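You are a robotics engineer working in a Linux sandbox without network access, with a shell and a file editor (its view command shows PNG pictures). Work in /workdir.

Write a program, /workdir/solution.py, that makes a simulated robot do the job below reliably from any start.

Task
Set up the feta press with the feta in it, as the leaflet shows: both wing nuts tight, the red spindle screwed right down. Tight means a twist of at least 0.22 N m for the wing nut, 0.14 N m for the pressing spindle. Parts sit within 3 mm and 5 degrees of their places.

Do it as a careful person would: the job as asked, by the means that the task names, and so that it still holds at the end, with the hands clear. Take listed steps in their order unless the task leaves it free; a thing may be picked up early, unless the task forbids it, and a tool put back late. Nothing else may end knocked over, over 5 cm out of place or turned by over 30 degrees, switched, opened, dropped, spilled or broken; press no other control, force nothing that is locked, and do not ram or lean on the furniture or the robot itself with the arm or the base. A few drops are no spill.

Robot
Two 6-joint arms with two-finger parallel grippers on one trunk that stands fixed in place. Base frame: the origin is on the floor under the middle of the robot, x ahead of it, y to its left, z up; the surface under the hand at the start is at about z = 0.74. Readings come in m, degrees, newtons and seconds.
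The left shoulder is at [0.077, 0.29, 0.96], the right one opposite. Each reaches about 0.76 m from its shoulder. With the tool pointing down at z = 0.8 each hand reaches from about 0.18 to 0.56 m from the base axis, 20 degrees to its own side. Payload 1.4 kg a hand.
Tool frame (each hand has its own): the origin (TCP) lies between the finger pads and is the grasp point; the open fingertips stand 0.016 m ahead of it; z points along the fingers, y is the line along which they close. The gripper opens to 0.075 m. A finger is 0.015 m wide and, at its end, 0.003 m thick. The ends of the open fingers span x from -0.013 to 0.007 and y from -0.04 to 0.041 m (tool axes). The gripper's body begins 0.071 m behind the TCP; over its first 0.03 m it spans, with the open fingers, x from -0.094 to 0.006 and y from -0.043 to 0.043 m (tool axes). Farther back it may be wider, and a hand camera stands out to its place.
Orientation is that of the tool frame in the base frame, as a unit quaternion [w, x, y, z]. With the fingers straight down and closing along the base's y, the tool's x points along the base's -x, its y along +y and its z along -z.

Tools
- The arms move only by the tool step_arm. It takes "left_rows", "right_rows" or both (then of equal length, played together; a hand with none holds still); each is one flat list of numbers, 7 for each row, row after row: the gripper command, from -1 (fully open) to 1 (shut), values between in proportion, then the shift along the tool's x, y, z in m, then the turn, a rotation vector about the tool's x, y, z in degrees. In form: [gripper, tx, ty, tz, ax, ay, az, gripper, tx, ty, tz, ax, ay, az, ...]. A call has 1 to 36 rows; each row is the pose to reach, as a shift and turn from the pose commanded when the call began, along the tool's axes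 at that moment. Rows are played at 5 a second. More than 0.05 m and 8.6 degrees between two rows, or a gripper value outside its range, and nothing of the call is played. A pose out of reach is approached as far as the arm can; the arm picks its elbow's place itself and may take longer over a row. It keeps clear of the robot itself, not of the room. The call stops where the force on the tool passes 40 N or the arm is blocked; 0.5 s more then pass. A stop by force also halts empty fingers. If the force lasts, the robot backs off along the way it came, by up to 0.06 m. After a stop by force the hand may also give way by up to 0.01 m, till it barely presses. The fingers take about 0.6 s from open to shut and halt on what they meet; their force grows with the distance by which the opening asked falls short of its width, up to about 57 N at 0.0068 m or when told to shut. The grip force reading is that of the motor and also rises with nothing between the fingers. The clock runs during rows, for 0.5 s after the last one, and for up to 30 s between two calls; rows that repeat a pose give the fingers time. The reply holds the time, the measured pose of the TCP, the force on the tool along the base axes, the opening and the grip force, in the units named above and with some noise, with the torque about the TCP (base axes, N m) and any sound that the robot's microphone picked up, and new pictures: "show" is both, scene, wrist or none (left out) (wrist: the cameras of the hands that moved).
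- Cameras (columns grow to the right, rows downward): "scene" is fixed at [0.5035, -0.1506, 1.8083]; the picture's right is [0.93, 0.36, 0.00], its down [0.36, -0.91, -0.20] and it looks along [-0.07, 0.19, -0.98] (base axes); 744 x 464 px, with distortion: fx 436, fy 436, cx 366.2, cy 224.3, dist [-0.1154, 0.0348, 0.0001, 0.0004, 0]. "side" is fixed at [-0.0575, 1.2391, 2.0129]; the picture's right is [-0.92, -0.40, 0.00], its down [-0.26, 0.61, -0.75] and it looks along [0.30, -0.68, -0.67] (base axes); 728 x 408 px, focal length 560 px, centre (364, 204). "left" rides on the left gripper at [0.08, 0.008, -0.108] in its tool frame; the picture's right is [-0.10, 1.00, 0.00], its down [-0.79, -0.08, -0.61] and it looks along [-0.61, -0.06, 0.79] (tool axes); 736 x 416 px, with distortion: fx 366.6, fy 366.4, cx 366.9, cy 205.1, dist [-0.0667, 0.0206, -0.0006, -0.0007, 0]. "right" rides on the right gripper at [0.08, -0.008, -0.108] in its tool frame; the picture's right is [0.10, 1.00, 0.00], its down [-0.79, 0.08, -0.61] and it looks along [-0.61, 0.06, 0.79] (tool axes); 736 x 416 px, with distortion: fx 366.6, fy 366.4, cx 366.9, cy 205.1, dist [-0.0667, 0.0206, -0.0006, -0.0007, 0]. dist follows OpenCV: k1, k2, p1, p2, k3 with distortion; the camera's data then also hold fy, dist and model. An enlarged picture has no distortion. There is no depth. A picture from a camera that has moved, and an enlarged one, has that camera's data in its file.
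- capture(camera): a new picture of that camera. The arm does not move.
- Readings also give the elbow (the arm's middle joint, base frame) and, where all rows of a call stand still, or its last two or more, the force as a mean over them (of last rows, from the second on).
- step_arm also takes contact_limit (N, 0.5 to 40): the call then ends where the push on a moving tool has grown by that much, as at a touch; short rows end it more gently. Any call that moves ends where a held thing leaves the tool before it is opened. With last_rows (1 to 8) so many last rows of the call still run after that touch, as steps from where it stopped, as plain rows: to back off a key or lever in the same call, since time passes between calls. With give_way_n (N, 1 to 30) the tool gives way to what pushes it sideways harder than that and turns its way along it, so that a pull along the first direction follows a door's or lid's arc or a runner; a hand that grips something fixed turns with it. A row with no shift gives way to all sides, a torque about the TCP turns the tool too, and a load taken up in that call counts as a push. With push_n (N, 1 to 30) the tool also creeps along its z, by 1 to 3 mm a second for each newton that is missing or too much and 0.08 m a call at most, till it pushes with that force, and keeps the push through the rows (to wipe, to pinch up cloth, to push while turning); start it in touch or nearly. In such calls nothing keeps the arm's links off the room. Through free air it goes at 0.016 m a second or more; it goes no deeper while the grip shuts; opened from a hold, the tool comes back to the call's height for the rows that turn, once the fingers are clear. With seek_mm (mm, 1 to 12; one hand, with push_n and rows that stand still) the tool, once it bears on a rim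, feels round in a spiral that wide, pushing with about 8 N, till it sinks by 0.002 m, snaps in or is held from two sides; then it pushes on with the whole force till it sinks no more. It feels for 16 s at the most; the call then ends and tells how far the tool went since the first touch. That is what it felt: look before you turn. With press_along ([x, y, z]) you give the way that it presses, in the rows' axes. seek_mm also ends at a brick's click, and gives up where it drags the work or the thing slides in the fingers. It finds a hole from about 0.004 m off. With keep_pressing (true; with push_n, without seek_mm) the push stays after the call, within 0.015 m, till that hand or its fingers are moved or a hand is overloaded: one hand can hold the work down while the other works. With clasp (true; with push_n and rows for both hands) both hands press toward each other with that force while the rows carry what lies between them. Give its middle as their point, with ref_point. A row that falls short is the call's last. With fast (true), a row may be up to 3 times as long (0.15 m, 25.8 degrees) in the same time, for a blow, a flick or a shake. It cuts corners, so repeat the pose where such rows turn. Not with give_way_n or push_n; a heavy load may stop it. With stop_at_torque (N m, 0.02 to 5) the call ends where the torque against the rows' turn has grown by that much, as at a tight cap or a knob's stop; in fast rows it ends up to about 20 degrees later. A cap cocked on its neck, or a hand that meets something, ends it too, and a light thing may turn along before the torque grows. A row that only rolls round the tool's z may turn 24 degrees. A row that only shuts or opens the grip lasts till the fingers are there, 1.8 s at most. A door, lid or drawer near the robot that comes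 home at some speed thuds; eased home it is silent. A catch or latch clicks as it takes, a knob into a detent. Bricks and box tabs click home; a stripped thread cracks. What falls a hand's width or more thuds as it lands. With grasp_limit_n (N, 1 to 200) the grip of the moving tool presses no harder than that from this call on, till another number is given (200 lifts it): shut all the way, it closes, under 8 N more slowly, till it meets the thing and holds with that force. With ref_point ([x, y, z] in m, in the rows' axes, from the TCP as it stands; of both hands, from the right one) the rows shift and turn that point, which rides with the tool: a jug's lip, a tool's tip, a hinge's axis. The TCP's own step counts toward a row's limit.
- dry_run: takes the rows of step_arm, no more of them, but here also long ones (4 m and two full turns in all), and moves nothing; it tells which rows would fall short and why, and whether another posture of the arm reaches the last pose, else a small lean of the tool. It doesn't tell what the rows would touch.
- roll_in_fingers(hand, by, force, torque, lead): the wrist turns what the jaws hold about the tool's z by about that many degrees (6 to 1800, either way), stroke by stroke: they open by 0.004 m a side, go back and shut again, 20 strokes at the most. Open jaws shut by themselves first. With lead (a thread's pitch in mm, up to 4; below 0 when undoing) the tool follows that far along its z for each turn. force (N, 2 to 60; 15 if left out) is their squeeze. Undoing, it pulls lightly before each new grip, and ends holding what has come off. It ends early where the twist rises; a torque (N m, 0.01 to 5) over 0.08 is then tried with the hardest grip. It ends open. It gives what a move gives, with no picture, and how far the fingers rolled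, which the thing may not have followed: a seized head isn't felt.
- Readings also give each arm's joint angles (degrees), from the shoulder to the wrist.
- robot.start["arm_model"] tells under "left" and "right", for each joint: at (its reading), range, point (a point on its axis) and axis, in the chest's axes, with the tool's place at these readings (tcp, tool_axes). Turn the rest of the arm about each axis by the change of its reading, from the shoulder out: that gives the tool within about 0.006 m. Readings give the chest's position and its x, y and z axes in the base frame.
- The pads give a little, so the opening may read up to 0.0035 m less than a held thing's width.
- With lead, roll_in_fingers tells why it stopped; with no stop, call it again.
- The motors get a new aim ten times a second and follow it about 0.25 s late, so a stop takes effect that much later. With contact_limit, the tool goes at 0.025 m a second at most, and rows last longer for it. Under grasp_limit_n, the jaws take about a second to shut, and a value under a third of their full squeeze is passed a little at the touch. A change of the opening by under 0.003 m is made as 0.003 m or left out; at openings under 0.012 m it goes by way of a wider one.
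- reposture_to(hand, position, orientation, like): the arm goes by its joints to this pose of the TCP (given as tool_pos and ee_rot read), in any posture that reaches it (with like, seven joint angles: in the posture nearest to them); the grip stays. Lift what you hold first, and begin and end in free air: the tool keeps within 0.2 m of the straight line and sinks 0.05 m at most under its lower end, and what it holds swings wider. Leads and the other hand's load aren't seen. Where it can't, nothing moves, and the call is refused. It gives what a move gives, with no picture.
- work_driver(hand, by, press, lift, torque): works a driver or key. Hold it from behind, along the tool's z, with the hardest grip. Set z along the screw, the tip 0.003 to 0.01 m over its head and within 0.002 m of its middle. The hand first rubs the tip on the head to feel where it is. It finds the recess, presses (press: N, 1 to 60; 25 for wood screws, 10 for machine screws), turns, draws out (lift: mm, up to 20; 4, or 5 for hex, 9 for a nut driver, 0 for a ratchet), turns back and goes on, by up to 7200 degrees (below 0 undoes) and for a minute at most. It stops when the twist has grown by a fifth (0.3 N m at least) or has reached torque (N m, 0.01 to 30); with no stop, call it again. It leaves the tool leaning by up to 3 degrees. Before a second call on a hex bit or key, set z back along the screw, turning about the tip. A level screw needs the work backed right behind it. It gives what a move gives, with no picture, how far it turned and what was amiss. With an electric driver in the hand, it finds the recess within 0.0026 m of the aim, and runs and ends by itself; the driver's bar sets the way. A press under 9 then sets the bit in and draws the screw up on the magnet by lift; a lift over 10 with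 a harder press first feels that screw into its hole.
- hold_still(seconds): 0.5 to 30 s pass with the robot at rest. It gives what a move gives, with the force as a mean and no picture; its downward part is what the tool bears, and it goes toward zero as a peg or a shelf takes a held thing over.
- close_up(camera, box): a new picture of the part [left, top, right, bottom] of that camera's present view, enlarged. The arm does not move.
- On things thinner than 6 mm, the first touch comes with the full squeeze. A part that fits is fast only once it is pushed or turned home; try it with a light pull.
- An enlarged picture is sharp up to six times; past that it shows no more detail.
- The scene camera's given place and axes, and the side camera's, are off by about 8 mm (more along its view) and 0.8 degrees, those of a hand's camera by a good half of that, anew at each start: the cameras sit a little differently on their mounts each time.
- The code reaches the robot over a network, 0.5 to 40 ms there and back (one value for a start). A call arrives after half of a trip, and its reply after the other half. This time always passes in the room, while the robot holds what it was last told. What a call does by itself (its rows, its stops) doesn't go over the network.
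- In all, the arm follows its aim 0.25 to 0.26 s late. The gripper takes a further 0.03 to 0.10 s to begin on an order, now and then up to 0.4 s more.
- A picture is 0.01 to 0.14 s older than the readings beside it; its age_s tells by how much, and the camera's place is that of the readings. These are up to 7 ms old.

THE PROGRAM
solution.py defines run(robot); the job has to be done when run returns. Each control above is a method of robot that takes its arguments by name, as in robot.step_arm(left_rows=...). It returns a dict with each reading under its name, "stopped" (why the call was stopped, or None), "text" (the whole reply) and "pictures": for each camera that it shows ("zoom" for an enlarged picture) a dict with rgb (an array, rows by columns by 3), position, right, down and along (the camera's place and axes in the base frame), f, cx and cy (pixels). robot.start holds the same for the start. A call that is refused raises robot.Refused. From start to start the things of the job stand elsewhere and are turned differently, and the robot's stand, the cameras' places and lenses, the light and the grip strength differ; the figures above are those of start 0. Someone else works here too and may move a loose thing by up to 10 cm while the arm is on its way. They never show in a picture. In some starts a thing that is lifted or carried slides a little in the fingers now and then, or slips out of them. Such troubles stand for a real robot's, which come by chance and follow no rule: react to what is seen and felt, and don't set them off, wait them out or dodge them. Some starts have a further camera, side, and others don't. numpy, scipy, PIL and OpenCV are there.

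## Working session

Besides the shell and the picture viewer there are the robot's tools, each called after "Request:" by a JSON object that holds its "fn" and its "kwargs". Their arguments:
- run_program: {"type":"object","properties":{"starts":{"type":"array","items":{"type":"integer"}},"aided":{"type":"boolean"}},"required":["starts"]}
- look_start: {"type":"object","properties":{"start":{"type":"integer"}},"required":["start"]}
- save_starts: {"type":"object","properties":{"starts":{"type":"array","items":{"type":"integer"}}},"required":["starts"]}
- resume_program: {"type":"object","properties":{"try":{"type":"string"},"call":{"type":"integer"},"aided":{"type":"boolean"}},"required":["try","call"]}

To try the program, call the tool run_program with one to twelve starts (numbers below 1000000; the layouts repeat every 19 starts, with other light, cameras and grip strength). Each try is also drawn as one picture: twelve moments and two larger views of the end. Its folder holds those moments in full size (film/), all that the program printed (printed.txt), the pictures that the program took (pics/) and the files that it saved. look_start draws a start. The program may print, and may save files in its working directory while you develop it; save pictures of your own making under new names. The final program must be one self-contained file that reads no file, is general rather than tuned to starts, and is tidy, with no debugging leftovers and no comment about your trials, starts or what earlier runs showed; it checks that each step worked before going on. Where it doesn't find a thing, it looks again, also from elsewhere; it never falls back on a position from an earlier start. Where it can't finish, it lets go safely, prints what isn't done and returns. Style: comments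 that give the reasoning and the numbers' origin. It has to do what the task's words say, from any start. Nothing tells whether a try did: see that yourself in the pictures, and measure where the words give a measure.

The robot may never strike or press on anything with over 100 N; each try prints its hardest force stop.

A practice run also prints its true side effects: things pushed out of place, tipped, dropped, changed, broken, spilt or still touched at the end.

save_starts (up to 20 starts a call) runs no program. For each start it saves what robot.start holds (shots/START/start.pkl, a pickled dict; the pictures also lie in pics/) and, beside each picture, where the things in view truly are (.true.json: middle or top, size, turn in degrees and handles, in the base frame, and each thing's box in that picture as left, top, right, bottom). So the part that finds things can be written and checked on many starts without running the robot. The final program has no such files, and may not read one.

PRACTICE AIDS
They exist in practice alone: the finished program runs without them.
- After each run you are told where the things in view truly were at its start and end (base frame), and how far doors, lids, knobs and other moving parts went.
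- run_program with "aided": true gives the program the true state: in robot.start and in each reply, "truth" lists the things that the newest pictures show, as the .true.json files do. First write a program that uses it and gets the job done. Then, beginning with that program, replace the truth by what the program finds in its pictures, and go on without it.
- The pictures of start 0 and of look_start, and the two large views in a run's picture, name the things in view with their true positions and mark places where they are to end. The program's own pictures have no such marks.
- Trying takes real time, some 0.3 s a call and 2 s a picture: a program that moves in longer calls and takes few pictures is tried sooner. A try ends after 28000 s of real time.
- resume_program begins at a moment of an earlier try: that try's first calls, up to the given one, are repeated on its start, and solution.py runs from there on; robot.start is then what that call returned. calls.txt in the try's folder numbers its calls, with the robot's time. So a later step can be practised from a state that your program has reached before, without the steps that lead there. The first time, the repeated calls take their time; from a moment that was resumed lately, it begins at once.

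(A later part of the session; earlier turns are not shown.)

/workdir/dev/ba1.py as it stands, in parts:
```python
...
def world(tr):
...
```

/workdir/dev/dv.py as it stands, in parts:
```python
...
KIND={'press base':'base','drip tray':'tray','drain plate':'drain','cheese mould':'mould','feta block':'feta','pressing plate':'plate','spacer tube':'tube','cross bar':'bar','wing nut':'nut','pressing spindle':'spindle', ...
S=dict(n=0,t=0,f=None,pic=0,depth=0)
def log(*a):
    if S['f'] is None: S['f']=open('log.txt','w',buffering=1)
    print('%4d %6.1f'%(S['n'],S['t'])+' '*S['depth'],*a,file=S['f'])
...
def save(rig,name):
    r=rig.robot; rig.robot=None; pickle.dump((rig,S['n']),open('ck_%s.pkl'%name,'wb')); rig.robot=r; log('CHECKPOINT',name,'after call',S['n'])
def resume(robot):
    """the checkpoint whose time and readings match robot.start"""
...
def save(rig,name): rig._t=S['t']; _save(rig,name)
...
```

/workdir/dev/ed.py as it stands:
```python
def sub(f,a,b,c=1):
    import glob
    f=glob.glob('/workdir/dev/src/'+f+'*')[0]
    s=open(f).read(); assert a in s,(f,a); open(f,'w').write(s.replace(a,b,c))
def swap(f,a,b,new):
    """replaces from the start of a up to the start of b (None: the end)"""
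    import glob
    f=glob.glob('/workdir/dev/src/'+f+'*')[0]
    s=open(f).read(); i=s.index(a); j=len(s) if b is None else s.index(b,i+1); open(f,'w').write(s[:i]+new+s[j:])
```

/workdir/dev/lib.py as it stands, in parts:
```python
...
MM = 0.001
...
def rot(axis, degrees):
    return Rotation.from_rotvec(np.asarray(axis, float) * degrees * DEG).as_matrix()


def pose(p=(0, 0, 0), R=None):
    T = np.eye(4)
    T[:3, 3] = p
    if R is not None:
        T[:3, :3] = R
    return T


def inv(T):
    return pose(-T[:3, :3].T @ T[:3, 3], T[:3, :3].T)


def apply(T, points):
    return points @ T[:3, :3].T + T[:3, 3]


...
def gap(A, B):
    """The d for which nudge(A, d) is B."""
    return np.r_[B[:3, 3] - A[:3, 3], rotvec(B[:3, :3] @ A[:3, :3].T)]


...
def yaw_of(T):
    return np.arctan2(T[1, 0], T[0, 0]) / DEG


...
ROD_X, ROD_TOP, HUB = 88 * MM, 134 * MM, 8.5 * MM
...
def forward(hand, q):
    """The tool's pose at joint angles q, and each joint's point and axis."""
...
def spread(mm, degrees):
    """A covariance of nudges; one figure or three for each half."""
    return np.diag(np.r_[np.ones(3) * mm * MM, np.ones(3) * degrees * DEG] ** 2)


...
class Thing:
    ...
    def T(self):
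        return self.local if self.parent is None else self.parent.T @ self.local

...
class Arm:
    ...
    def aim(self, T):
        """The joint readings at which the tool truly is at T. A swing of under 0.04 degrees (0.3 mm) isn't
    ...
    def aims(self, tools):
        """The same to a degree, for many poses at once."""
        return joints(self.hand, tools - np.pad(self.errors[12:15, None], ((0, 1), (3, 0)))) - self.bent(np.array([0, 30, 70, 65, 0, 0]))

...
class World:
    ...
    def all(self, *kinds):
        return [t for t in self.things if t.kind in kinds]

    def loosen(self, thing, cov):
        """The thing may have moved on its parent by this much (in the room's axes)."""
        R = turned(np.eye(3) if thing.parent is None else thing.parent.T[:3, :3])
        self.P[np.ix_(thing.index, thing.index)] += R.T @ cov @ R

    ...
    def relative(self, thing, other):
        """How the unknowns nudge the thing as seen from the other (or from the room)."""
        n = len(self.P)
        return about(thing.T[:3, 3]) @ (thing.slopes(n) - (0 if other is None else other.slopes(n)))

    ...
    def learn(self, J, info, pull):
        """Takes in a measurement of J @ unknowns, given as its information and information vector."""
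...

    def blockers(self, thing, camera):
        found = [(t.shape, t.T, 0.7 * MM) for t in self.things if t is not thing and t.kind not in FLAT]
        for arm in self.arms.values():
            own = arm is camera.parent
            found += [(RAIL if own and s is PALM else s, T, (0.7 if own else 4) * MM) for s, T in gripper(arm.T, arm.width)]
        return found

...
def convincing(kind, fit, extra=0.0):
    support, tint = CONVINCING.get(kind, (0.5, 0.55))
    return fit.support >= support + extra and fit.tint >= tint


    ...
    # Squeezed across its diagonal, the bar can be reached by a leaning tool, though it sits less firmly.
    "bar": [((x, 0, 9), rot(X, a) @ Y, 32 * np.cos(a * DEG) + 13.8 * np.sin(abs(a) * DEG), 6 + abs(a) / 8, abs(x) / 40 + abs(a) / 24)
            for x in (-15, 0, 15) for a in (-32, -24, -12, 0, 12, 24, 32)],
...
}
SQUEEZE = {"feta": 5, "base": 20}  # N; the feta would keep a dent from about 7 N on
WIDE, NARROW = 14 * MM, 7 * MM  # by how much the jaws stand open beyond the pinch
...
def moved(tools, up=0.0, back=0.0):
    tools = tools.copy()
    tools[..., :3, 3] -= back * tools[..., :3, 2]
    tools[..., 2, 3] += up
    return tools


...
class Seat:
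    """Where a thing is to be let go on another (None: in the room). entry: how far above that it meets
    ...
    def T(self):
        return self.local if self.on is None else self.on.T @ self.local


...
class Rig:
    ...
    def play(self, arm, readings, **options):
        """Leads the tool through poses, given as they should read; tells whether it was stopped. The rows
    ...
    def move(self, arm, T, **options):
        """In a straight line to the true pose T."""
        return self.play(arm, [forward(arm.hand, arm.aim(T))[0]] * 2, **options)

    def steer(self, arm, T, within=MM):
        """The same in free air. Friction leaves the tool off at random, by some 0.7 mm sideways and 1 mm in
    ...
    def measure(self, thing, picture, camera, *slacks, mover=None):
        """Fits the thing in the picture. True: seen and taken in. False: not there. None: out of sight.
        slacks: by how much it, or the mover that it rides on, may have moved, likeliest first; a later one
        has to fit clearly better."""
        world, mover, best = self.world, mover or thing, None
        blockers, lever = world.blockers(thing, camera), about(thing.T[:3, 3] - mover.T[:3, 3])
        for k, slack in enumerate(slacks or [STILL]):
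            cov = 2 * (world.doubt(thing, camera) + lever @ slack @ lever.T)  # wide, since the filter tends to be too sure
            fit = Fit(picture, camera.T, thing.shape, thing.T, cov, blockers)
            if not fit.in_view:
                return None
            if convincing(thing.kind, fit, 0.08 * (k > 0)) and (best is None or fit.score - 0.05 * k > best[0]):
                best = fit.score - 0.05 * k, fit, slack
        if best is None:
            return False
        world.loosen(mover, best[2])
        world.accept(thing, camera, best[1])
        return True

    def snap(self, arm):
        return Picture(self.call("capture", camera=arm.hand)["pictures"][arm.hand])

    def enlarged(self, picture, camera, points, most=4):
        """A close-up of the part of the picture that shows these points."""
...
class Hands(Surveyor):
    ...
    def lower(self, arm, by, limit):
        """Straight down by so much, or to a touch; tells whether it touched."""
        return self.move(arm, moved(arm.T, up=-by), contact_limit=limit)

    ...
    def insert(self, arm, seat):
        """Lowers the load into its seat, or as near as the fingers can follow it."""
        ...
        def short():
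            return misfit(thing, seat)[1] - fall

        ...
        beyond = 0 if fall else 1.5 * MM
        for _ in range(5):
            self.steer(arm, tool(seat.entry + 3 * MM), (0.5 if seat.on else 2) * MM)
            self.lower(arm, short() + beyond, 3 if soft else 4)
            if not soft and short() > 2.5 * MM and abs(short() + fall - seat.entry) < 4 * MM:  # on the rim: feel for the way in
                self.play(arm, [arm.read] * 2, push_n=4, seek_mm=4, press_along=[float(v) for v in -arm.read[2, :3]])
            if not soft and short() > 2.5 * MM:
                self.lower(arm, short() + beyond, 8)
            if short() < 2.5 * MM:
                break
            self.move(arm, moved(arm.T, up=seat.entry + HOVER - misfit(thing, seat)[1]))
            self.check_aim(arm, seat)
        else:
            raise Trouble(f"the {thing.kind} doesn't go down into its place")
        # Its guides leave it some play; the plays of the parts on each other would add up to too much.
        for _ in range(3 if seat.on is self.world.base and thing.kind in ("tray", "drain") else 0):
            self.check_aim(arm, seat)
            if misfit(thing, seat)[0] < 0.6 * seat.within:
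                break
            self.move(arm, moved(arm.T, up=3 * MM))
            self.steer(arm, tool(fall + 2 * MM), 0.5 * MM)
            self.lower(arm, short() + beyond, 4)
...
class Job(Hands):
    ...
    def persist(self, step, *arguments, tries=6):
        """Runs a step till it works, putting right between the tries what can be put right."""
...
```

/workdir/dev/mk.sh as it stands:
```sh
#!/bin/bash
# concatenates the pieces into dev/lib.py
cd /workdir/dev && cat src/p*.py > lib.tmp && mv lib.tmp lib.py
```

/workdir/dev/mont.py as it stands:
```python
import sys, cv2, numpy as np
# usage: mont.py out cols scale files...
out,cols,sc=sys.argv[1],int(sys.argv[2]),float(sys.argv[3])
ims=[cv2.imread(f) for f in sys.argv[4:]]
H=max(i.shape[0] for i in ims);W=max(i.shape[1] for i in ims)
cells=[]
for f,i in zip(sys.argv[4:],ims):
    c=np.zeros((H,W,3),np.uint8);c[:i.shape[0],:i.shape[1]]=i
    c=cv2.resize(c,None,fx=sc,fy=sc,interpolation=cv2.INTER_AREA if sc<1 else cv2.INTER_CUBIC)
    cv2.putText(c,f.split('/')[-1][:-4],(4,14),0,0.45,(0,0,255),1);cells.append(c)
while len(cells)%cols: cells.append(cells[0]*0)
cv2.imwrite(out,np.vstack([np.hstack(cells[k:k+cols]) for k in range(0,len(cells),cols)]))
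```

```bash
cd /workdir; grep -n ">> stack\|!!\|CHECKPOINT\|leg " runs/020_start15/log.txt | cut -c1-170; grep -c . runs/020_start15/log.txt; grep "CHECKPOINT\|!!\|leg " runs/020_start8/log.txt | cut -c1-150
```

```text
40:  21   47.1 CHECKPOINT calibrated after call 21
41:  21   47.1 >> stack tray 
42:  21   47.1  leg tray left grasp [-24.6  46.   21.7] z [0.26, 0.0, -0.97] y [0.0, 1.0, 0.0] direct cpu 0.8
64:  35   69.4  leg tray left grasp [-25.4  45.7  21.8] z [0.26, -0.01, -0.97] y [0.0, 1.0, -0.01] direct cpu 0.0
94:  50   89.3 CHECKPOINT tray after call 50
95:  50   89.3 >> stack drain 
96:  50   89.3  leg drain left grasp [-60.5   0.   27. ] z [0.0, 0.0, -1.0] y [1.0, 0.0, 0.0] via [456.  436.7 752. ] cpu 3.9
117:  64  106.2  leg drain left grasp [-60.6  -1.1  29. ] z [0.01, -0.01, -1.0] y [1.0, -0.0, 0.01] via [442.4 425.1 752. ] cpu 3.2
136:  76  122.6  leg drain left grasp [60.5  5.  29.7] z [0.0, -0.5, -0.87] y [-1.0, -0.0, -0.0] direct cpu 0.0
156:  90  140.9  leg drain left grasp [60.6  5.5 30.3] z [-0.01, -0.5, -0.87] y [-1.0, 0.0, 0.01] direct cpu 0.0
187: 106  162.1 CHECKPOINT drain after call 106
188: 106  162.1 >> stack mould 
189: 106  162.1  leg mould left grasp [ 0.  31.2 54. ] z [0.0, 0.0, -1.0] y [0.0, 1.0, 0.0] direct cpu 0.6
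210: 120  178.3  leg mould left grasp [ 0.7 31.3 53.6] z [0.0, -0.0, -1.0] y [-0.0, 1.0, -0.0] direct cpu 0.0
240: 134  197.2 CHECKPOINT mould after call 134
241: 134  197.2 >> stack feta 
242: 134  197.2  leg feta left grasp [ 2.8  0.  43.6] z [-0.26, 0.0, -0.97] y [-0.0, -1.0, -0.0] direct cpu 0.1
261: 145  210.6  leg feta left grasp [ 2.4 -0.1 42.9] z [-0.25, -0.01, -0.97] y [0.0, -1.0, 0.01] direct cpu 0.0
289: 158  226.7  !! stack the feta sits 10.7 mm aside, -13.8 mm high and 3.3 degrees askew
291: 158  226.7 >> stack feta 
297: 161  235.1  !! stack the feta isn't where it was
311: 172  241.1 >> stack feta 
316: 175  255.8  !! stack the feta isn't where it was
317
  21   46.7 CHECKPOINT calibrated after call 21
  21   46.7  leg tray left grasp [-24.6  46.   21.7] z [0.26, 0.0, -0.97] y [0.0, 1.0, 0.0] direct cpu 0.7
  36   70.4  leg tray left grasp [-24.   45.5  22.2] z [0.25, -0.0, -0.97] y [0.0, 1.0, -0.0] direct cpu 0.0
  48   84.4 CHECKPOINT tray after call 48
  48   84.4  leg drain left grasp [60.5  0.  27. ] z [0.0, 0.0, -1.0] y [1.0, 0.0, 0.0] via [454.4 505.  752. ] cpu 3.8
  62  103.0  leg drain left grasp [60.7 -0.1 26.1] z [-0.0, -0.01, -1.0] y [1.0, 0.0, -0.0] via [454.1 453.2 752. ] cpu 2.7
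  72  115.1  leg drain left grasp [-60.5  -5.   29.7] z [0.0, 0.5, -0.87] y [1.0, 0.0, 0.0] direct cpu 0.0
  84  127.2  leg drain left grasp [-60.6  -5.4  29.6] z [0.0, 0.5, -0.87] y [1.0, -0.0, 0.0] direct cpu 0.0
 101  151.2 CHECKPOINT drain after call 101
 101  151.2  leg mould left grasp [ 0.  0. 52.] z [0.0, 0.0, -1.0] y [0.0, 1.0, 0.0] direct cpu 0.7
 111  163.1  leg mould left grasp [-0.4  0.  51.4] z [-0.0, -0.0, -1.0] y [0.0, 1.0, -0.0] direct cpu 0.0
 123  175.9 CHECKPOINT mould after call 123
 123  175.9  leg feta left grasp [ 2.8  0.  43.6] z [-0.26, 0.0, -0.97] y [-0.0, -1.0, -0.0] direct cpu 0.1
 135  190.9  leg feta left grasp [ 3.3 -0.  43.4] z [-0.23, -0.0, -0.97] y [0.0, -1.0, 0.0] direct cpu 0.0
 151  209.8 CHECKPOINT feta after call 151
 151  209.8  leg plate left grasp [ 0.  0. 33.] z [0.0, 0.0, -1.0] y [1.0, 0.0, 0.0] direct cpu 0.9
 166  223.7  leg plate left grasp [-0.1  0.1 31.2] z [0.01, 0.0, -1.0] y [1.0, 0.0, 0.01] direct cpu 0.0
 184  240.8 CHECKPOINT plate after call 184
 184  240.8  leg tube left grasp [ 0.  0. 84.] z [0.0, 0.0, -1.0] y [0.97, 0.26, 0.0] direct cpu 0.7
 199  256.1  leg tube left grasp [ 0.1  0.8 81.1] z [-0.01, -0.02, -1.0] y [0.97, 0.26, -0.02] direct cpu 0.1
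 216  284.6  leg tube left grasp [-1.6  1.6 83.7] z [0.18, -0.18, -0.97] y [0.71, 0.71, 0.0] direct cpu 0.1
 230  298.3  leg tube left grasp [-1.7  1.7 82.2] z [0.18, -0.18, -0.97] y [0.71, 0.71, -0.0] direct cpu 0.1
 248  318.7 CHECKPOINT tube after call 248
 248  318.7  leg bar left grasp [ 4.2  1.5 16.2] z [-0.5, -0.18, -0.85] y [-0.0, -0.98, 0.21] direct cpu 1.4
 265  340.9  leg bar left grasp [ 6.7  1.4 14.6] z [-0.49, -0.18, -0.85] y [0.0, -0.98, 0.21] direct cpu 0.0
 315  419.4 CHECKPOINT bar after call 315
```

```bash
cd /workdir; dev/lg 020_start15 146 160 190; python3 dev/mont.py /tmp/m.png 2 0.8 runs/020_start15/ov/0158_*.jpg; dev/lg 020_start8 266 315 150 | grep -v "step l 2 p\|see"
```

```text
 146 215.6 step l 20 p [379.4 287.9 930.6] q [-4 10 104 53 -3 8] w54.6 g3 F [1.67, 0.07, -2.01] M [-0.05, 0.01, -0.02] 
 147 215.6 see mould left f366 True [0.85 0.98 n361] [0.85 0.98 n361] d [0. -0.2 0.3 -0.1 -0.1 -0.1]
 147 215.6 see drain left f366 True [0.78 0.85 n158] d [-0.1 0.2 0. 0. -0.2 -0.1]
 147 215.6 see feta left f366 True [0.78 0.96 n113] [0.78 0.96 n113] d [0.1 -0.1 -0.1 -0.1 -0.2 0.]
 147 215.6 route rows 7 cpu 0.0
 148 217.9 step l 7 p [385.5 172.6 930.5] q [-23 17 96 53 2 -10] w54.6 g3 F [-1.27, 0.54, -2.51] M [-0.03, -0.01, -0.01] 
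 149 219.0 step l 3 p [385.4 169.9 885.5] q [-23 20 103 44 2 -10] w54.6 g3 F [0.0, 0.0, -1.3] M [0.02, 0.0, -0.03] 
 150 219.9 step l 2 p [384.2 170.5 882.9] q [-23 20 103 44 2 -11] w54.6 g3 F [0.3, 0.0, -1.7] M [-0.04, 0.04, -0.02] 
 150 219.9 steer miss [-0.2 0.2 -1.5 0.1 0.1 0.2]
 151 219.9 see base left f366 True [0.79 1.00 n107] [0.80 1.00 n107] d [-0.1 0. 0.3 0.1 0. 0.2]
 151 219.9 see bar left f366 True [0.73 0.60 n350] d [0.4 0.3 -0.8 0.2 -0.7 0.1]
 151 219.9 see feta left f366 True [0.75 0.99 n104] [0.75 0.99 n105] d [0.2 0.1 -0.3 0.1 -0.4 -0.1]
 151 219.9 >> insert left 
 152 221.2 step l 2 p [385.6 169.5 874.8] q [-23 21 104 43 2 -11] w54.6 g3 F [-1.4, 1.1, -1.5] M [0.02, 0.05, 0.01] 
 153 222.1 step l 2 p [385.4 169.5 875.2] q [-23 21 104 43 2 -11] w54.6 g3 F [0.4, 0.0, -2.6] M [0.02, -0.02, 0.01] 
 154 223.1 step l 2 p [384.4 169.7 875.5] q [-23 21 104 43 2 -11] w54.6 g3 F [-0.8, 0.5, -3.0] M [0.0, 0.0, -0.04] 
 154 223.1 steer miss [-0.1 -0.2 -0.2 -0. 0.1 -0.1]
 155 224.9 step l 2 {'contact_limit': 3} p [384.1 169.1 850.3] q [-23 23 107 38 2 -11] w54.6 g2 F [0.9, -0.4, -1.1] M [-0.02, -0.01, 0.0] 
 155 224.9 >> release left 
 156 225.8 step l 1 p [384.7 168.8 849.7] q [-23 23 107 37 2 -11] w61.6 g0 F [0.71, -0.25, -0.37] M [0.0, -0.02, 0.0] 
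 157 226.7 step l 2 p [376.5 171. 886.2] q [-23 18 105 44 2 -11] w61.6 g0 F [1.0, 1.6, 0.1] M [0.01, 0.01, -0.02] 
 158 226.7 see mould left f366 True [0.86 0.99 n194] [0.86 0.99 n194] d [0.2 -0.2 0.2 -0. 0. -0.1]
 158 226.7 see base left f366 True [0.79 1.00 n188] d [-0.3 -0.2 0.1 -0.1 0.1 0.]
 158 226.7 see bar left f366 True [0.75 0.63 n279] d [-0. 0. -0.3 0.1 -0.5 -0.]
 158 226.7 see feta left f366 True [0.83 0.96 n49] [0.86 1.00 n62] d [10.3 -3. -13.8 3.2 -0.5 -0.1]
 158 226.7 !! stack the feta sits 10.7 mm aside, -13.8 mm high and 3.3 degrees askew
 158 226.7 >> recover 
 158 226.7 >> stack feta 
 158 226.7 route rows 6 cpu 0.0
 159 235.1 step l 6 p [369.7 180.8 895.7] q [-23 27 90 63 0 3] w61.6 g0 F [-0.93, 0.2, -0.06] M [0.03, 0.0, 0.04] 
 160 235.1 see plate left f366 True [0.70 0.87 n330] d [-0.6 -0.1 0.1 -0. 0.1 -0.2]
 160 235.1 see feta left f366 False [0.00 0.00 n38] [0.00 0.00 n38] d [0. 0. 0. 0. 0. 0.]
 266 346.1 step l 21 p [383.9 278.7 925.] q [-12 4 115 43 25 -32] w33.7 g26 F [1.05, -0.17, -0.84] M [0.01, 0.04, -0.02] 
 267 346.1 route rows 5 cpu 0.0
 268 348.1 step l 5 p [383.1 220.3 924.2] q [-22 9 110 49 28 -44] w33.7 g26 F [-0.94, 0.43, -1.02] M [-0.04, 0.02, -0.01] 
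 270 350.0 steer miss [-0.2 0. -1. 0.3 0.2 0.2]
 271 350.0 >> insert left 
 275 354.1 steer miss [0. 0.5 -0.5 0.1 -0. -0.3]
 276 355.1 step l 2 {'contact_limit': 4} p [383.5 222.2 888.5] q [-23 12 115 41 29 -43] w33.7 g27 F [-1.4, 0.3, -0.3] M [0.08, -0.03, -0.02] STOP stop
 277 361.8 text: the left tool went since the first touch: [0.0022, 0.0005, -0.014]
 278 362.7 step l 2 {'contact_limit': 8} p [385.5 221.7 872.2] q [-22 13 117 38 29 -43] w33.3 g26 F [0.0, 0.8, -1.1] M [0.0, -0.03, 0.0] STOP stopped 
 282 365.9 steer miss [-0.4 0.1 -0. -0. -0. 0.1]
 283 367.1 step l 2 {'contact_limit': 4} p [383.9 220.8 887.8] q [-23 11 116 40 29 -43] w33.3 g26 F [-1.0, 0.2, -0.5] M [0.04, 0.0, 0.03] STOP stopped
 284 372.8 text: the left tool went since the first touch: [0.0011, 0.0016, -0.014]
 285 373.8 step l 2 {'contact_limit': 8} p [385.2 222.8 873.6] q [-23 12 119 35 29 -42] w33.3 g28 F [0.5, -1.1, 0.2] M [0.01, 0.0, -0.06] STOP stopped
 291 379.0 steer miss [-0.1 -0.7 -0.4 -0.2 -0.1 0.1]
 292 380.2 step l 2 {'contact_limit': 4} p [383.6 220.7 887.6] q [-23 10 118 38 30 -43] w33.3 g27 F [-0.5, -0.2, -0.7] M [0.03, -0.02, 0.01] STOP stop
 293 386.4 text: the left tool went since the first touch: [0.0015, 0.0007, -0.0141]
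 294 387.4 step l 2 {'contact_limit': 8} p [385.1 222. 870.9] q [-23 11 121 33 30 -42] w32.9 g27 F [1.7, 0.6, -1.9] M [0.02, -0.01, 0.01] STOP stopped
 300 392.3 steer miss [-0.1 0.2 -0.9 -0.1 -0.3 -0.1]
 301 393.4 step l 2 {'contact_limit': 4} p [381.7 221.5 887.7] q [-24 8 120 36 31 -43] w32.9 g27 F [-0.6, 1.2, -0.7] M [0.06, -0.04, 0.01] STOP stoppe
 302 403.3 text: the left tool went since the first touch: [0.0022, 0.0021, -0.0148]
 303 404.3 step l 2 {'contact_limit': 8} p [385.1 222.6 872.] q [-23 10 122 31 30 -43] w31.8 g25 F [-1.2, 0.0, 0.2] M [0.02, -0.06, -0.15] STOP stoppe
 306 406.6 step l 3 p [380.5 221.7 888.6] q [-20 2 127 27 24 -43] w31.8 g29 F [2.1, -0.5, 0.3] M [-0.03, -0.01, -0.03] 
 309 409.4 steer miss [0.5 -0.1 1. 0. -0.1 -0.2]
 310 410.6 step l 2 {'contact_limit': 4} p [382.7 221.4 885.2] q [-21 2 128 25 25 -42] w31.8 g28 F [-1.0, 0.3, -0.7] M [0.02, -0.02, 0.03] STOP stoppe
 311 416.4 text: the left tool went since the first touch: [0.0016, 0.0017, -0.0142]
 312 417.6 step l 2 {'contact_limit': 8} p [384. 222.2 861.9] q [-20 4 132 18 25 -42] w31.8 g28 F [0.3, 1.3, 0.0] M [-0.01, 0.0, -0.04] 
 312 417.6 >> release left 
 313 418.5 step l 1 p [383.9 222.3 861.7] q [-20 4 132 18 25 -42] w40.7 g0 F [0.14, 0.0, 0.23] M [-0.01, 0.03, 0.01] 
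 315 419.4 CHECKPOINT bar after call 315
```

View /tmp/m.png

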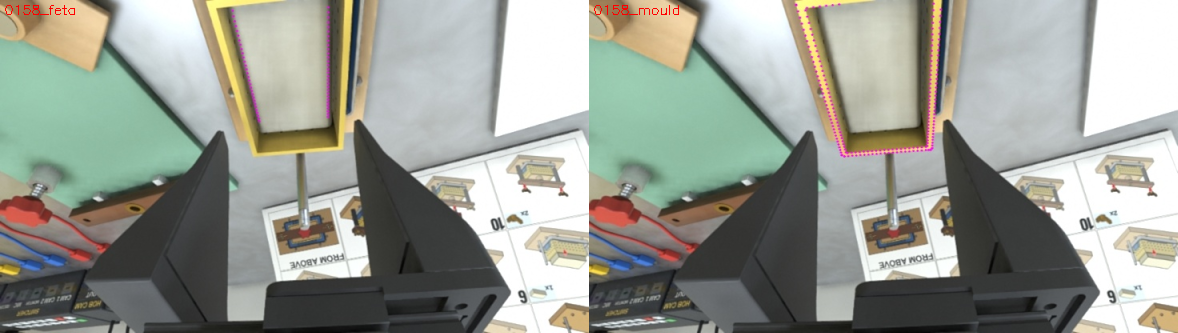

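```bash
cd /workdir; dev/lg 020_start8 264 315 150 | grep "see bar\|see base\|see tube"; ls runs/020_start8/ov | grep "^0\(26\|27\|28\|31\)" | tr '\n' ' '; python3 dev/mont.py /tmp/m.png 2 0.9 runs/020_start8/ov/0271_bar.jpg runs/020_start8/ov/0280_bar.jpg runs/020_start8/ov/0315_bar.jpg runs/020_start8/ov/0267_bar.jpg
```

```text
 265 340.9 see bar left f366 True [0.79 0.69 n279] [0.79 0.69 n280] d [-0. -1.1 1.1 -0.2 0.1 -0.1]
 267 346.1 see tube left f366 True [0.79 0.98 n89] [0.77 0.93 n78] d [0.3 0.3 -0.4 -0. 0. 0.1]
 267 346.1 see bar left f366 True [0.84 0.83 n280] [0.84 0.88 n280] d [0.2 0.1 -0. -0.1 0. 0.]
 271 350.0 see bar left f366 True [0.82 0.86 n281] [0.82 0.91 n282] d [0.1 0.1 -0.1 -0. -0. -0.]
 280 363.7 see bar left f366 True [0.79 0.86 n282] [0.79 0.86 n281] d [-0.2 -0.2 0.3 -0.2 0.9 0.6]
 287 374.7 see bar left f366 True [0.81 0.83 n288] [0.82 0.83 n287] d [0. 0.1 0.1 -0.2 1.3 0.5]
 296 388.3 see bar left f366 True [0.79 0.81 n290] [0.79 0.84 n293] d [0.1 0.1 0. -0.2 1.6 0.5]
 305 405.2 see bar left f366 True [0.63 0.83 n291] [0.76 0.87 n303] d [-0.2 1. 2. 8.1 5.6 -0.5]
 315 419.4 see base left f366 True [0.73 1.00 n139] d [-0.2 -0. -0.2 0. 0.1 -0.1]
 315 419.4 see bar left f366 True [0.79 0.87 n286] [0.79 0.88 n286] d [1.3 1.4 -0.4 0.1 0.1 0.4]
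0265_bar.jpg 0267_bar.jpg 0267_tube.jpg 0271_bar.jpg 0271_mould.jpg 0280_bar.jpg 0280_mould.jpg 0287_bar.jpg 0287_mould.jpg 0315_bar.jpg 0315_mould.jpg 
```

View /tmp/m.png

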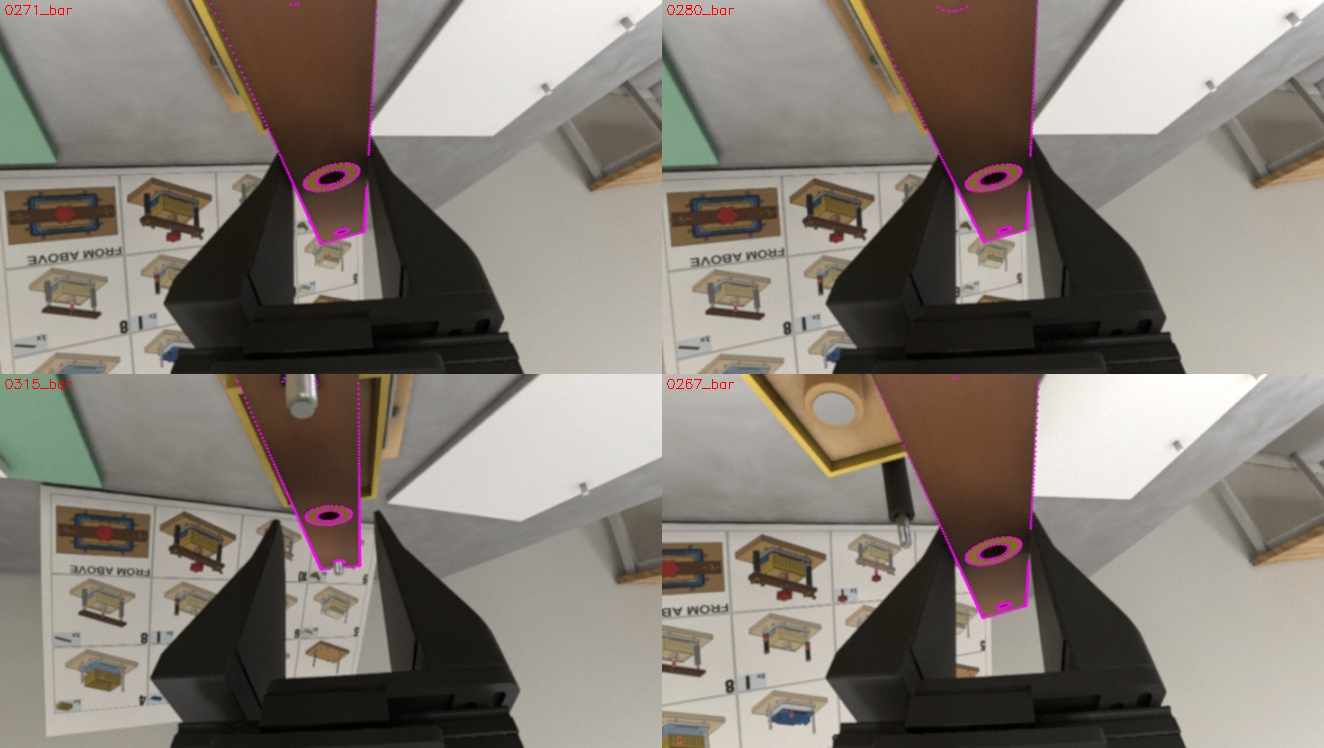

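```bash
cd /workdir/dev; cat > /tmp/e4.py <<'EOF'
from ed import *
sub('p70','''            if convincing(thing.kind, fit, 0.08 * (k > 0)) and (best is None or fit.score - 0.05 * k > best[0]):
                best = fit.score - 0.05 * k, fit, slack''','''            merit = fit.support + 0.4 * fit.tint - (0.05 + 3 / len(fit.sight.edge)) * k  # few edges are easily fitted by chance
            if convincing(thing.kind, fit, 0.08 * (k > 0)) and (best is None or merit > best[0]):
                best = merit, fit, slack''')
sub('p40','''    def blockers(self''','''    def tie(self, thing, other, T, cov):
        """Takes in that the thing, as seen from the other, is at T."""
        info = np.linalg.inv(cov)
        self.learn(self.relative(thing, other), info, info @ gap(thing.T, T))

    def blockers(self''')
sub('p80','''            if short() < 2.5 * MM:
                break
''','''            if short() < 2.5 * MM:
                break
            if seat.on and short() + fall < seat.entry - 6 * MM:  # it found the way in, but jammed: next time straight from there
                self.world.loosen(self.world.base, spread((1.5, 1.5, 0), (0, 0, 0.3)))
                self.world.tie(thing, seat.on, seat.T, spread((0.6, 0.6, 1000), 90))
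''')
sub('p60','abs(x) / 40 + abs(a) / 24)','abs(x) / 40 + abs(a) / 14)')
sub('p60','SQUEEZE = {"feta": 5, "base": 20}','SQUEEZE = {"feta": 5, "base": 20, "bar": 60}')
EOF
PYTHONPATH=. python3 /tmp/e4.py; ./mk.sh; cd ..
cat > solution.py <<'EOF'
import sys; sys.path.insert(0,'/workdir/dev')
from dv import *
def coax(arm,seat,g):
    q=arm.aims(seat.T@g)
    return np.where((g[:,2,2]<-0.98)&(np.abs(g[:,1,1])>0.98),(q[:,5]+100)/100,np.inf)
def run(robot):
    R,name=resume(robot); w=R.world; base=w.base
    try:
        nut=w.all('nut')[0]
        s=-1 if apply(base.T,ROD_X*X)[0]>base.T[0,3] else 1
        seats=[Seat(base,pose((s*ROD_X,0,ROD_TOP),rot(Z,a)),0,0,suits=coax) for a in range(0,360,15)]
        arm,seat=R.persist(R.fetch,nut,seats,tries=3)
        seat.suits=None; R.job=arm,seat,nut
        save(R,'nuthover')
    except Exception as e:
        log(repr(e) if isinstance(e,Trouble) else traceback.format_exc()[-900:]); print(repr(e))
EOF
```

```text
(no output)
```

Request:
{"fn": "resume_program", "kwargs": {"try": "020_start8", "call": 315, "aided": true}}

```text
start 8: the program ran to its end; ended at 501 s after 57 calls; force stops 0; side effects: fp nut0 is still touched; picture: runs/021_start8/film.png
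truly, at the start (base frame, m): press base middle [0.385, 0.229, 0.807], turned -154.0 degrees; drip tray middle [0.508, 0.477, 0.761], turned -90.0 degrees; drain plate middle [0.386, 0.478, 0.766], turned -90.0 degrees; cheese mould middle [0.27, 0.422, 0.779], turned -105.0 degrees; feta block middle [0.45, 0.04, 0.772], turned 146.0 degrees; pressing plate middle [0.329, 0.044, 0.767], turned 105.0 degrees; cross bar middle [0.551, -0.053, 0.769], turned -92.0 degrees; spacer tube middle [0.347, 0.608, 0.795], turned -90.0 degrees; spacer tube middle [0.447, 0.608, 0.795], turned -90.0 degrees; wing nut middle [0.371, -0.045, 0.76], turned 23.0 degrees; wing nut middle [0.334, -0.145, 0.76], turned -159.0 degrees; pressing spindle middle [0.482, -0.148, 0.773], turned 96.0 degrees; red lead middle [0.556, -0.31, 0.743]; blue lead middle [0.556, -0.46, 0.743]; white prep board middle [0.397, 0.513, 0.753], turned -90.0 degrees; green prep board middle [0.431, -0.049, 0.757], turned -92.0 degrees
truly, at the end (base frame, m): press base middle [0.385, 0.229, 0.807], turned -154.0 degrees; drip tray middle [0.386, 0.228, 0.773], turned -154.0 degrees; drain plate middle [0.385, 0.229, 0.782], turned 27.0 degrees; cheese mould middle [0.386, 0.228, 0.801], turned -153.0 degrees; feta block middle [0.384, 0.23, 0.794], turned -153.0 degrees; pressing plate middle [0.386, 0.229, 0.829], turned 27.0 degrees; cross bar middle [0.384, 0.229, 0.857], turned 27.0 degrees; spacer tube middle [0.463, 0.268, 0.807], turned -7.0 degrees; spacer tube middle [0.306, 0.19, 0.807], turned 20.0 degrees; wing nut middle [0.306, 0.19, 0.896], turned 87.0 degrees; wing nut middle [0.336, -0.144, 0.76], turned -159.0 degrees; pressing spindle middle [0.483, -0.148, 0.773], turned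 96.0 degrees; green prep board middle [0.431, -0.049, 0.757], turned -92.0 degrees; white prep board middle [0.397, 0.513, 0.753], turned -90.0 degrees; feta press leaflet middle [0.726, 0.214, 0.873], turned -93.0 degrees
```

```bash
cd /workdir; dev/lg 021_start8 0 9999 170 | grep "leg\|!!\|>>\|see nut\|CHECK\|STOP\|grasp_l"; dev/lg 021_start8 366 999 170; ls runs/021_start8/ov | grep nut | tr '\n' ' '; python3 dev/mont.py /tmp/m.png 3 0.6 $(ls runs/021_start8/ov/*nut.jpg | tail -9); tail -2 runs/021_start8/calls.txt
```

```text
 315 0.0 leg nut right grasp [0. 10.4 22.5] z [0.0, -0.87, -0.5] y [-1.0, -0.0, -0.0] via [385. -66.7 755.5] cpu 2.1
 315 0.0 >> take right nut 
 319 436.9 see nut right f366 True [0.56 0.80 n206] [0.79 0.89 n204] d [2.9 4. -1.3 -5.7 14.5 -0.9]
 320 436.9 see nut right f1424 True [0.76 0.96 n223] d [-0.1 -0.3 0.2 -0.2 1.2 1.3]
 320 436.9 !! take the nut lies otherwise than planned
 320 436.9 >> recover 
 320 436.9 leg nut right grasp [-3.2 9.9 22.5] z [0.27, -0.82, -0.5] y [-0.95, -0.31, -0.0] via [368.2 -91.9 755.6] cpu 1.8
 320 436.9 >> take right nut 
 322 440.6 see nut right f366 True [0.79 0.84 n222] [0.78 0.83 n222] d [-0.3 1. -0.1 0. 0.2 0.]
 323 440.6 see nut right f1426 True [0.75 0.95 n222] d [0.1 -0.2 0.2 -0. 0.1 0.3]
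 326 443.1 see nut right f366 True [0.80 0.78 n203] [0.79 0.78 n203] d [-0.4 0.1 -0.6 -0. 0.1 -0.1]
 327 443.1 see nut right f1410 True [0.69 0.81 n212] d [0. -0.3 0.1 -0.1 0. 0.2]
 331 448.2 step r 1 {'grasp_limit_n': 30} p [378.2 -55.8 770.3] q [32 39 103 32 29 -81] w40.0 g27 F [0.22, -0.16, 1.91] M [-0.02, 0.06, 0.05] 
 333 449.2 see nut right f366 True [0.80 0.78 n203] [0.80 0.78 n201] d [-0.3 0.4 0.1 -0.1 -0.1 0.4]
 334 449.2 see nut right f1350 True [0.75 0.92 n204] d [0. -0.1 0.1 0. 0. 0.1]
 334 449.2 leg nut right grasp [-3. 9.3 21.9] z [0.27, -0.82, -0.5] y [-0.95, -0.31, -0.01] via [368.2 -91.9 755.6] cpu 1.8
 334 449.2 >> hover right 
 336 455.2 see nut right f366 True [0.82 0.99 n202] [0.83 0.99 n202] d [-0. 0. -0.3 -0.2 0.2 -0.1]
 337 455.2 see nut right f1350 True [0.80 0.97 n204] d [0. -0. 0.2 -0. -0. -0.]
 340 457.4 see nut right f366 True [0.82 0.99 n202] [0.83 1.00 n202] d [-0. 0. -0.3 -0.1 0.2 -0.]
 341 457.4 see nut right f1350 True [0.78 0.99 n204] d [0. -0. 0.1 0. -0. -0.]
 341 457.4 >> insert right 
 343 459.6 >> release right 
 346 461.4 see nut right f366 True [0.76 0.55 n209] [0.75 0.55 n172] d [-0.3 0.4 0.1 -0.7 -1.7 3.1]
 347 461.4 see nut right f1452 True [0.72 0.50 n212] d [-0.4 0.2 0.7 0.6 0.6 -0.1]
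 347 461.4 leg nut left grasp [0. 0. 19.] z [0.0, 0.0, -1.0] y [0.0, 1.0, 0.0] direct cpu 0.1
 347 461.4 >> take left nut 
 351 483.5 see nut left f366 True [0.75 0.96 n188] [0.76 0.94 n188] d [-1.3 -2.8 -2.1 -0.7 0.4 -0.2]
 352 483.5 see nut left f1154 True [0.71 0.94 n188] d [-0.5 -0.2 1.2 0.1 0.2 -0.3]
 355 486.1 see nut left f366 True [0.72 0.94 n187] [0.72 0.94 n188] d [-0.9 -0.7 -0.3 -0.1 0.1 -0.1]
 356 486.1 see nut left f1021 True [0.69 0.93 n187] d [-0.4 -0.2 0.7 0. 0. -0.3]
 362 493.0 step l 1 {'grasp_limit_n': 30} p [365. -93.7 770.8] q [-46 60 63 56 -2 -89] w15.9 g28 F [0.82, -0.45, 1.71] M [0.02, 0.01, 0.0] 
 364 493.9 see nut left f366 True [0.70 0.91 n187] [0.69 0.92 n168] d [-0.2 -0.3 0.1 -0.1 0.2 0.6]
 365 493.9 see nut left f957 True [0.69 0.95 n187] d [-0.2 -0. 0.2 0.3 0.3 0.2]
 365 493.9 leg nut left grasp [-0.4 0.1 17.9] z [-0.0, -0.01, -1.0] y [0.01, 1.0, -0.01] direct cpu 0.1
 365 493.9 >> hover left 
 367 498.1 see nut left f366 True [0.66 0.89 n187] [0.66 0.86 n150] d [0.1 0. -0.1 -0.3 -0.2 0.3]
 368 498.1 see nut left f959 True [0.62 0.91 n186] d [-0.1 -0.1 0.2 -0.1 0.3 -0.1]
 371 500.6 see nut left f366 True [0.65 0.78 n185] [0.65 0.79 n150] d [-0. -0. -0.1 -0.1 0. 0.1]
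 372 500.6 see nut left f959 True [0.63 0.80 n186] d [-0.1 -0.1 0.2 -0.3 0.2 -0.1]
 372 500.6 CHECKPOINT nuthover after call 372
 366 498.1 step l 14 p [310. 184.3 927.8] q [-15 -2 119 62 -1 -101] w15.9 g27 F [0.82, -0.37, -0.02] M [-0.01, -0.05, 0.0] 
 367 498.1 see bar left f366 True [0.78 0.88 n454] [0.78 0.88 n454] d [-2.1 -2.5 -0.3 -0.3 0.1 -0.2]
 367 498.1 see base left f366 True [0.76 0.93 n304] d [0.9 0.6 0.2 0.1 -0. -0.]
 367 498.1 see mould left f366 True [0.83 0.92 n227] d [0. 0.2 0.1 -0. -0. -0.]
 367 498.1 see tube left f366 True [0.82 1.00 n47] d [0.1 0.3 -0.1 0.1 -0.1 -0.1]
 367 498.1 see tray left f366 True [0.79 0.87 n300] d [-0.1 0.4 -0. 0.2 0. -0.]
 367 498.1 see drain left f366 True [0.76 0.90 n158] d [-0. 0.1 0. 0.3 0.1 0.1]
 367 498.1 see nut left f366 True [0.66 0.89 n187] [0.66 0.86 n150] d [0.1 0. -0.1 -0.3 -0.2 0.3]
 368 498.1 see nut left f959 True [0.62 0.91 n186] d [-0.1 -0.1 0.2 -0.1 0.3 -0.1]
 369 499.6 step l 2 p [308.8 186. 905.] q [-14 0 123 58 -1 -101] w15.9 g28 F [-0.3, -0.1, 0.3] M [-0.02, -0.01, -0.03] 
 370 500.6 step l 2 p [310. 185.8 903.4] q [-15 0 123 57 -1 -101] w15.9 g27 F [0.5, -0.9, 0.1] M [-0.02, 0.01, 0.01] 
 370 500.6 steer miss [0.4 0.8 -0.4 -0. 0.1 0.3]
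 371 500.6 see bar left f366 True [0.78 0.87 n426] [0.78 0.87 n427] d [-0.1 -0.2 0.1 -0.2 -0. -0.]
 371 500.6 see base left f366 True [0.76 0.94 n292] d [0.3 -0.2 0.1 -0.1 -0.1 -0.]
 371 500.6 see mould left f366 True [0.84 0.83 n227] d [0. 0.1 0. -0. -0. -0.]
 371 500.6 see tube left f366 True [0.83 0.88 n51] d [0.1 0.2 -0.1 0. -0. -0.1]
 371 500.6 see tray left f366 True [0.77 1.00 n302] d [-0. 0.4 -0. 0.2 0. -0.]
 371 500.6 see drain left f366 True [0.81 0.77 n168] d [0. 0.1 -0. 0.2 0.1 0.1]
 371 500.6 see nut left f366 True [0.65 0.78 n185] [0.65 0.79 n150] d [-0. -0. -0.1 -0.1 0. 0.1]
 372 500.6 see nut left f959 True [0.63 0.80 n186] d [-0.1 -0.1 0.2 -0.3 0.2 -0.1]
 372 500.6 CHECKPOINT nuthover after call 372
0319_nut.jpg 0322_nut.jpg 0326_nut.jpg 0333_nut.jpg 0336_nut.jpg 0340_nut.jpg 0346_nut.jpg 0351_nut.jpg 0355_nut.jpg 0364_nut.jpg 0367_nut.jpg 0371_nut.jpg 371 500.6 s capture
372 501.1 s close_up
```

View /tmp/m.png

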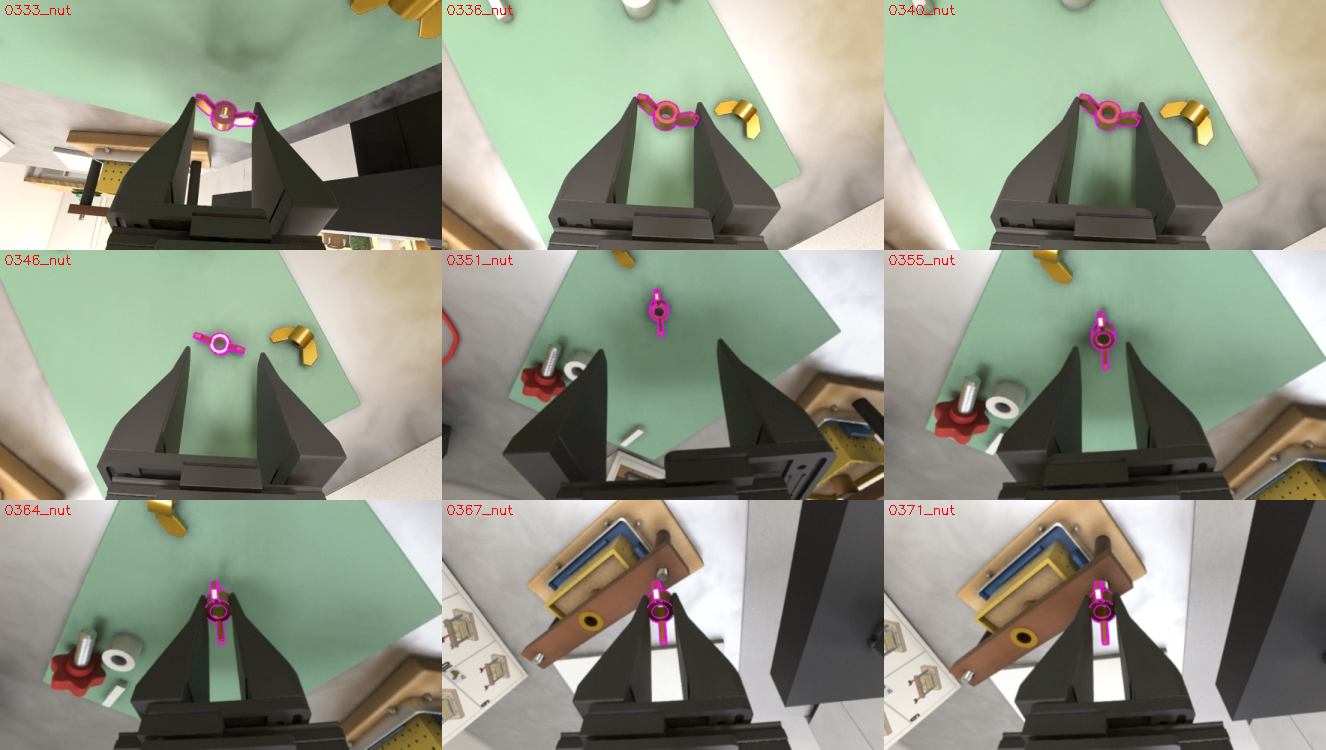

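```bash
cd /workdir
cat > dev/xs.py <<'EOF'
from dv import *
def twist(R,arm,centre,deg,sink=0.0,step=8,**opt):
    n=int(np.ceil(abs(deg)/step)); T0=arm.T; rs=[]
    for k in range(1,n+1):
        T=pose(centre-sink*k/n*Z,rot(Z,-deg*k/n))@pose(-centre)@T0
        rs.append(forward(arm.hand,arm.aim(T))[0])
    return R.play(arm,rs+rs[-1:],**opt)
def show(R,arm,t,name,meas=True):
    p=R.snap(arm); tr=[(np.round(np.array(o['centre'])*1e3).astype(int).tolist(),o.get('yaw'),o.get('tilt')) for o in S['last'].get('truth',[]) if KIND.get(o['name'])==t.kind and o['centre'][2]>0.82]
    z=R.enlarged(p,arm.camera,apply(t.T,t.shape.points*1.3)); cv2.imwrite('z_%03d_%s.png'%(S['n'],name),z.rgb[:,:,::-1])
    L=inv(R.world.base.T)@t.T; log('###',name,'belief',L[:3,3]/MM,'yaw %.0f'%yaw_of(t.T),'truth',tr)
EOF
cat > solution.py <<'EOF'
import sys; sys.path.insert(0,'/workdir/dev')
from xs import *
def run(robot):
    R,name=resume(robot); w=R.world; base=w.base; arm,seat,nut=R.job
    try:
        R.steer(arm,moved(seat.T@inv(nut.local),up=3*MM),0.5*MM); show(R,arm,nut,'above')
        R.lower(arm,14*MM,4); show(R,arm,nut,'touch')
        for k in range(4):
            twist(R,arm,seat.T[:3,3],50,push_n=3); show(R,arm,nut,'turn')
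        R.move(arm,moved(arm.T,up=4*MM),contact_limit=4); show(R,arm,nut,'pull')
    except Exception as e:
        log(repr(e) if isinstance(e,Trouble) else traceback.format_exc()[-900:]); print(repr(e))
EOF
```

```text
(no output)
```

Request:
{"fn": "resume_program", "kwargs": {"try": "021_start8", "call": 372, "aided": true}}

```text
start 8: the program ran to its end; ended at 515 s after 22 calls; force stops 0; side effects: fp nut0 is still touched; picture: runs/022_start8/film.png
truly, at the start (base frame, m): press base middle [0.385, 0.229, 0.807], turned -154.0 degrees; drip tray middle [0.508, 0.477, 0.761], turned -90.0 degrees; drain plate middle [0.386, 0.478, 0.766], turned -90.0 degrees; cheese mould middle [0.27, 0.422, 0.779], turned -105.0 degrees; feta block middle [0.45, 0.04, 0.772], turned 146.0 degrees; pressing plate middle [0.329, 0.044, 0.767], turned 105.0 degrees; cross bar middle [0.551, -0.053, 0.769], turned -92.0 degrees; spacer tube middle [0.347, 0.608, 0.795], turned -90.0 degrees; spacer tube middle [0.447, 0.608, 0.795], turned -90.0 degrees; wing nut middle [0.371, -0.045, 0.76], turned 23.0 degrees; wing nut middle [0.334, -0.145, 0.76], turned -159.0 degrees; pressing spindle middle [0.482, -0.148, 0.773], turned 96.0 degrees; red lead middle [0.556, -0.31, 0.743]; blue lead middle [0.556, -0.46, 0.743]; white prep board middle [0.397, 0.513, 0.753], turned -90.0 degrees; green prep board middle [0.431, -0.049, 0.757], turned -92.0 degrees
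truly, at the end (base frame, m): press base middle [0.385, 0.229, 0.807], turned -154.0 degrees; drip tray middle [0.386, 0.228, 0.773], turned -154.0 degrees; drain plate middle [0.385, 0.228, 0.782], turned 27.0 degrees; cheese mould middle [0.386, 0.228, 0.801], turned -153.0 degrees; pressing plate middle [0.386, 0.228, 0.829], turned 27.0 degrees; cross bar middle [0.384, 0.229, 0.857], turned 27.0 degrees; spacer tube middle [0.463, 0.268, 0.807], turned -7.0 degrees; spacer tube middle [0.306, 0.19, 0.807], turned 20.0 degrees; wing nut middle [0.306, 0.19, 0.882], turned -112.0 degrees; wing nut middle [0.336, -0.144, 0.76], turned -159.0 degrees; pressing spindle middle [0.483, -0.148, 0.773], turned 96.0 degrees; green prep board middle [0.431, -0.049, 0.757], turned -92.0 degrees; white prep board middle [0.397, 0.513, 0.753], turned -90.0 degrees; feta press leaflet middle [0.726, 0.214, 0.873], turned -93.0 degrees
```

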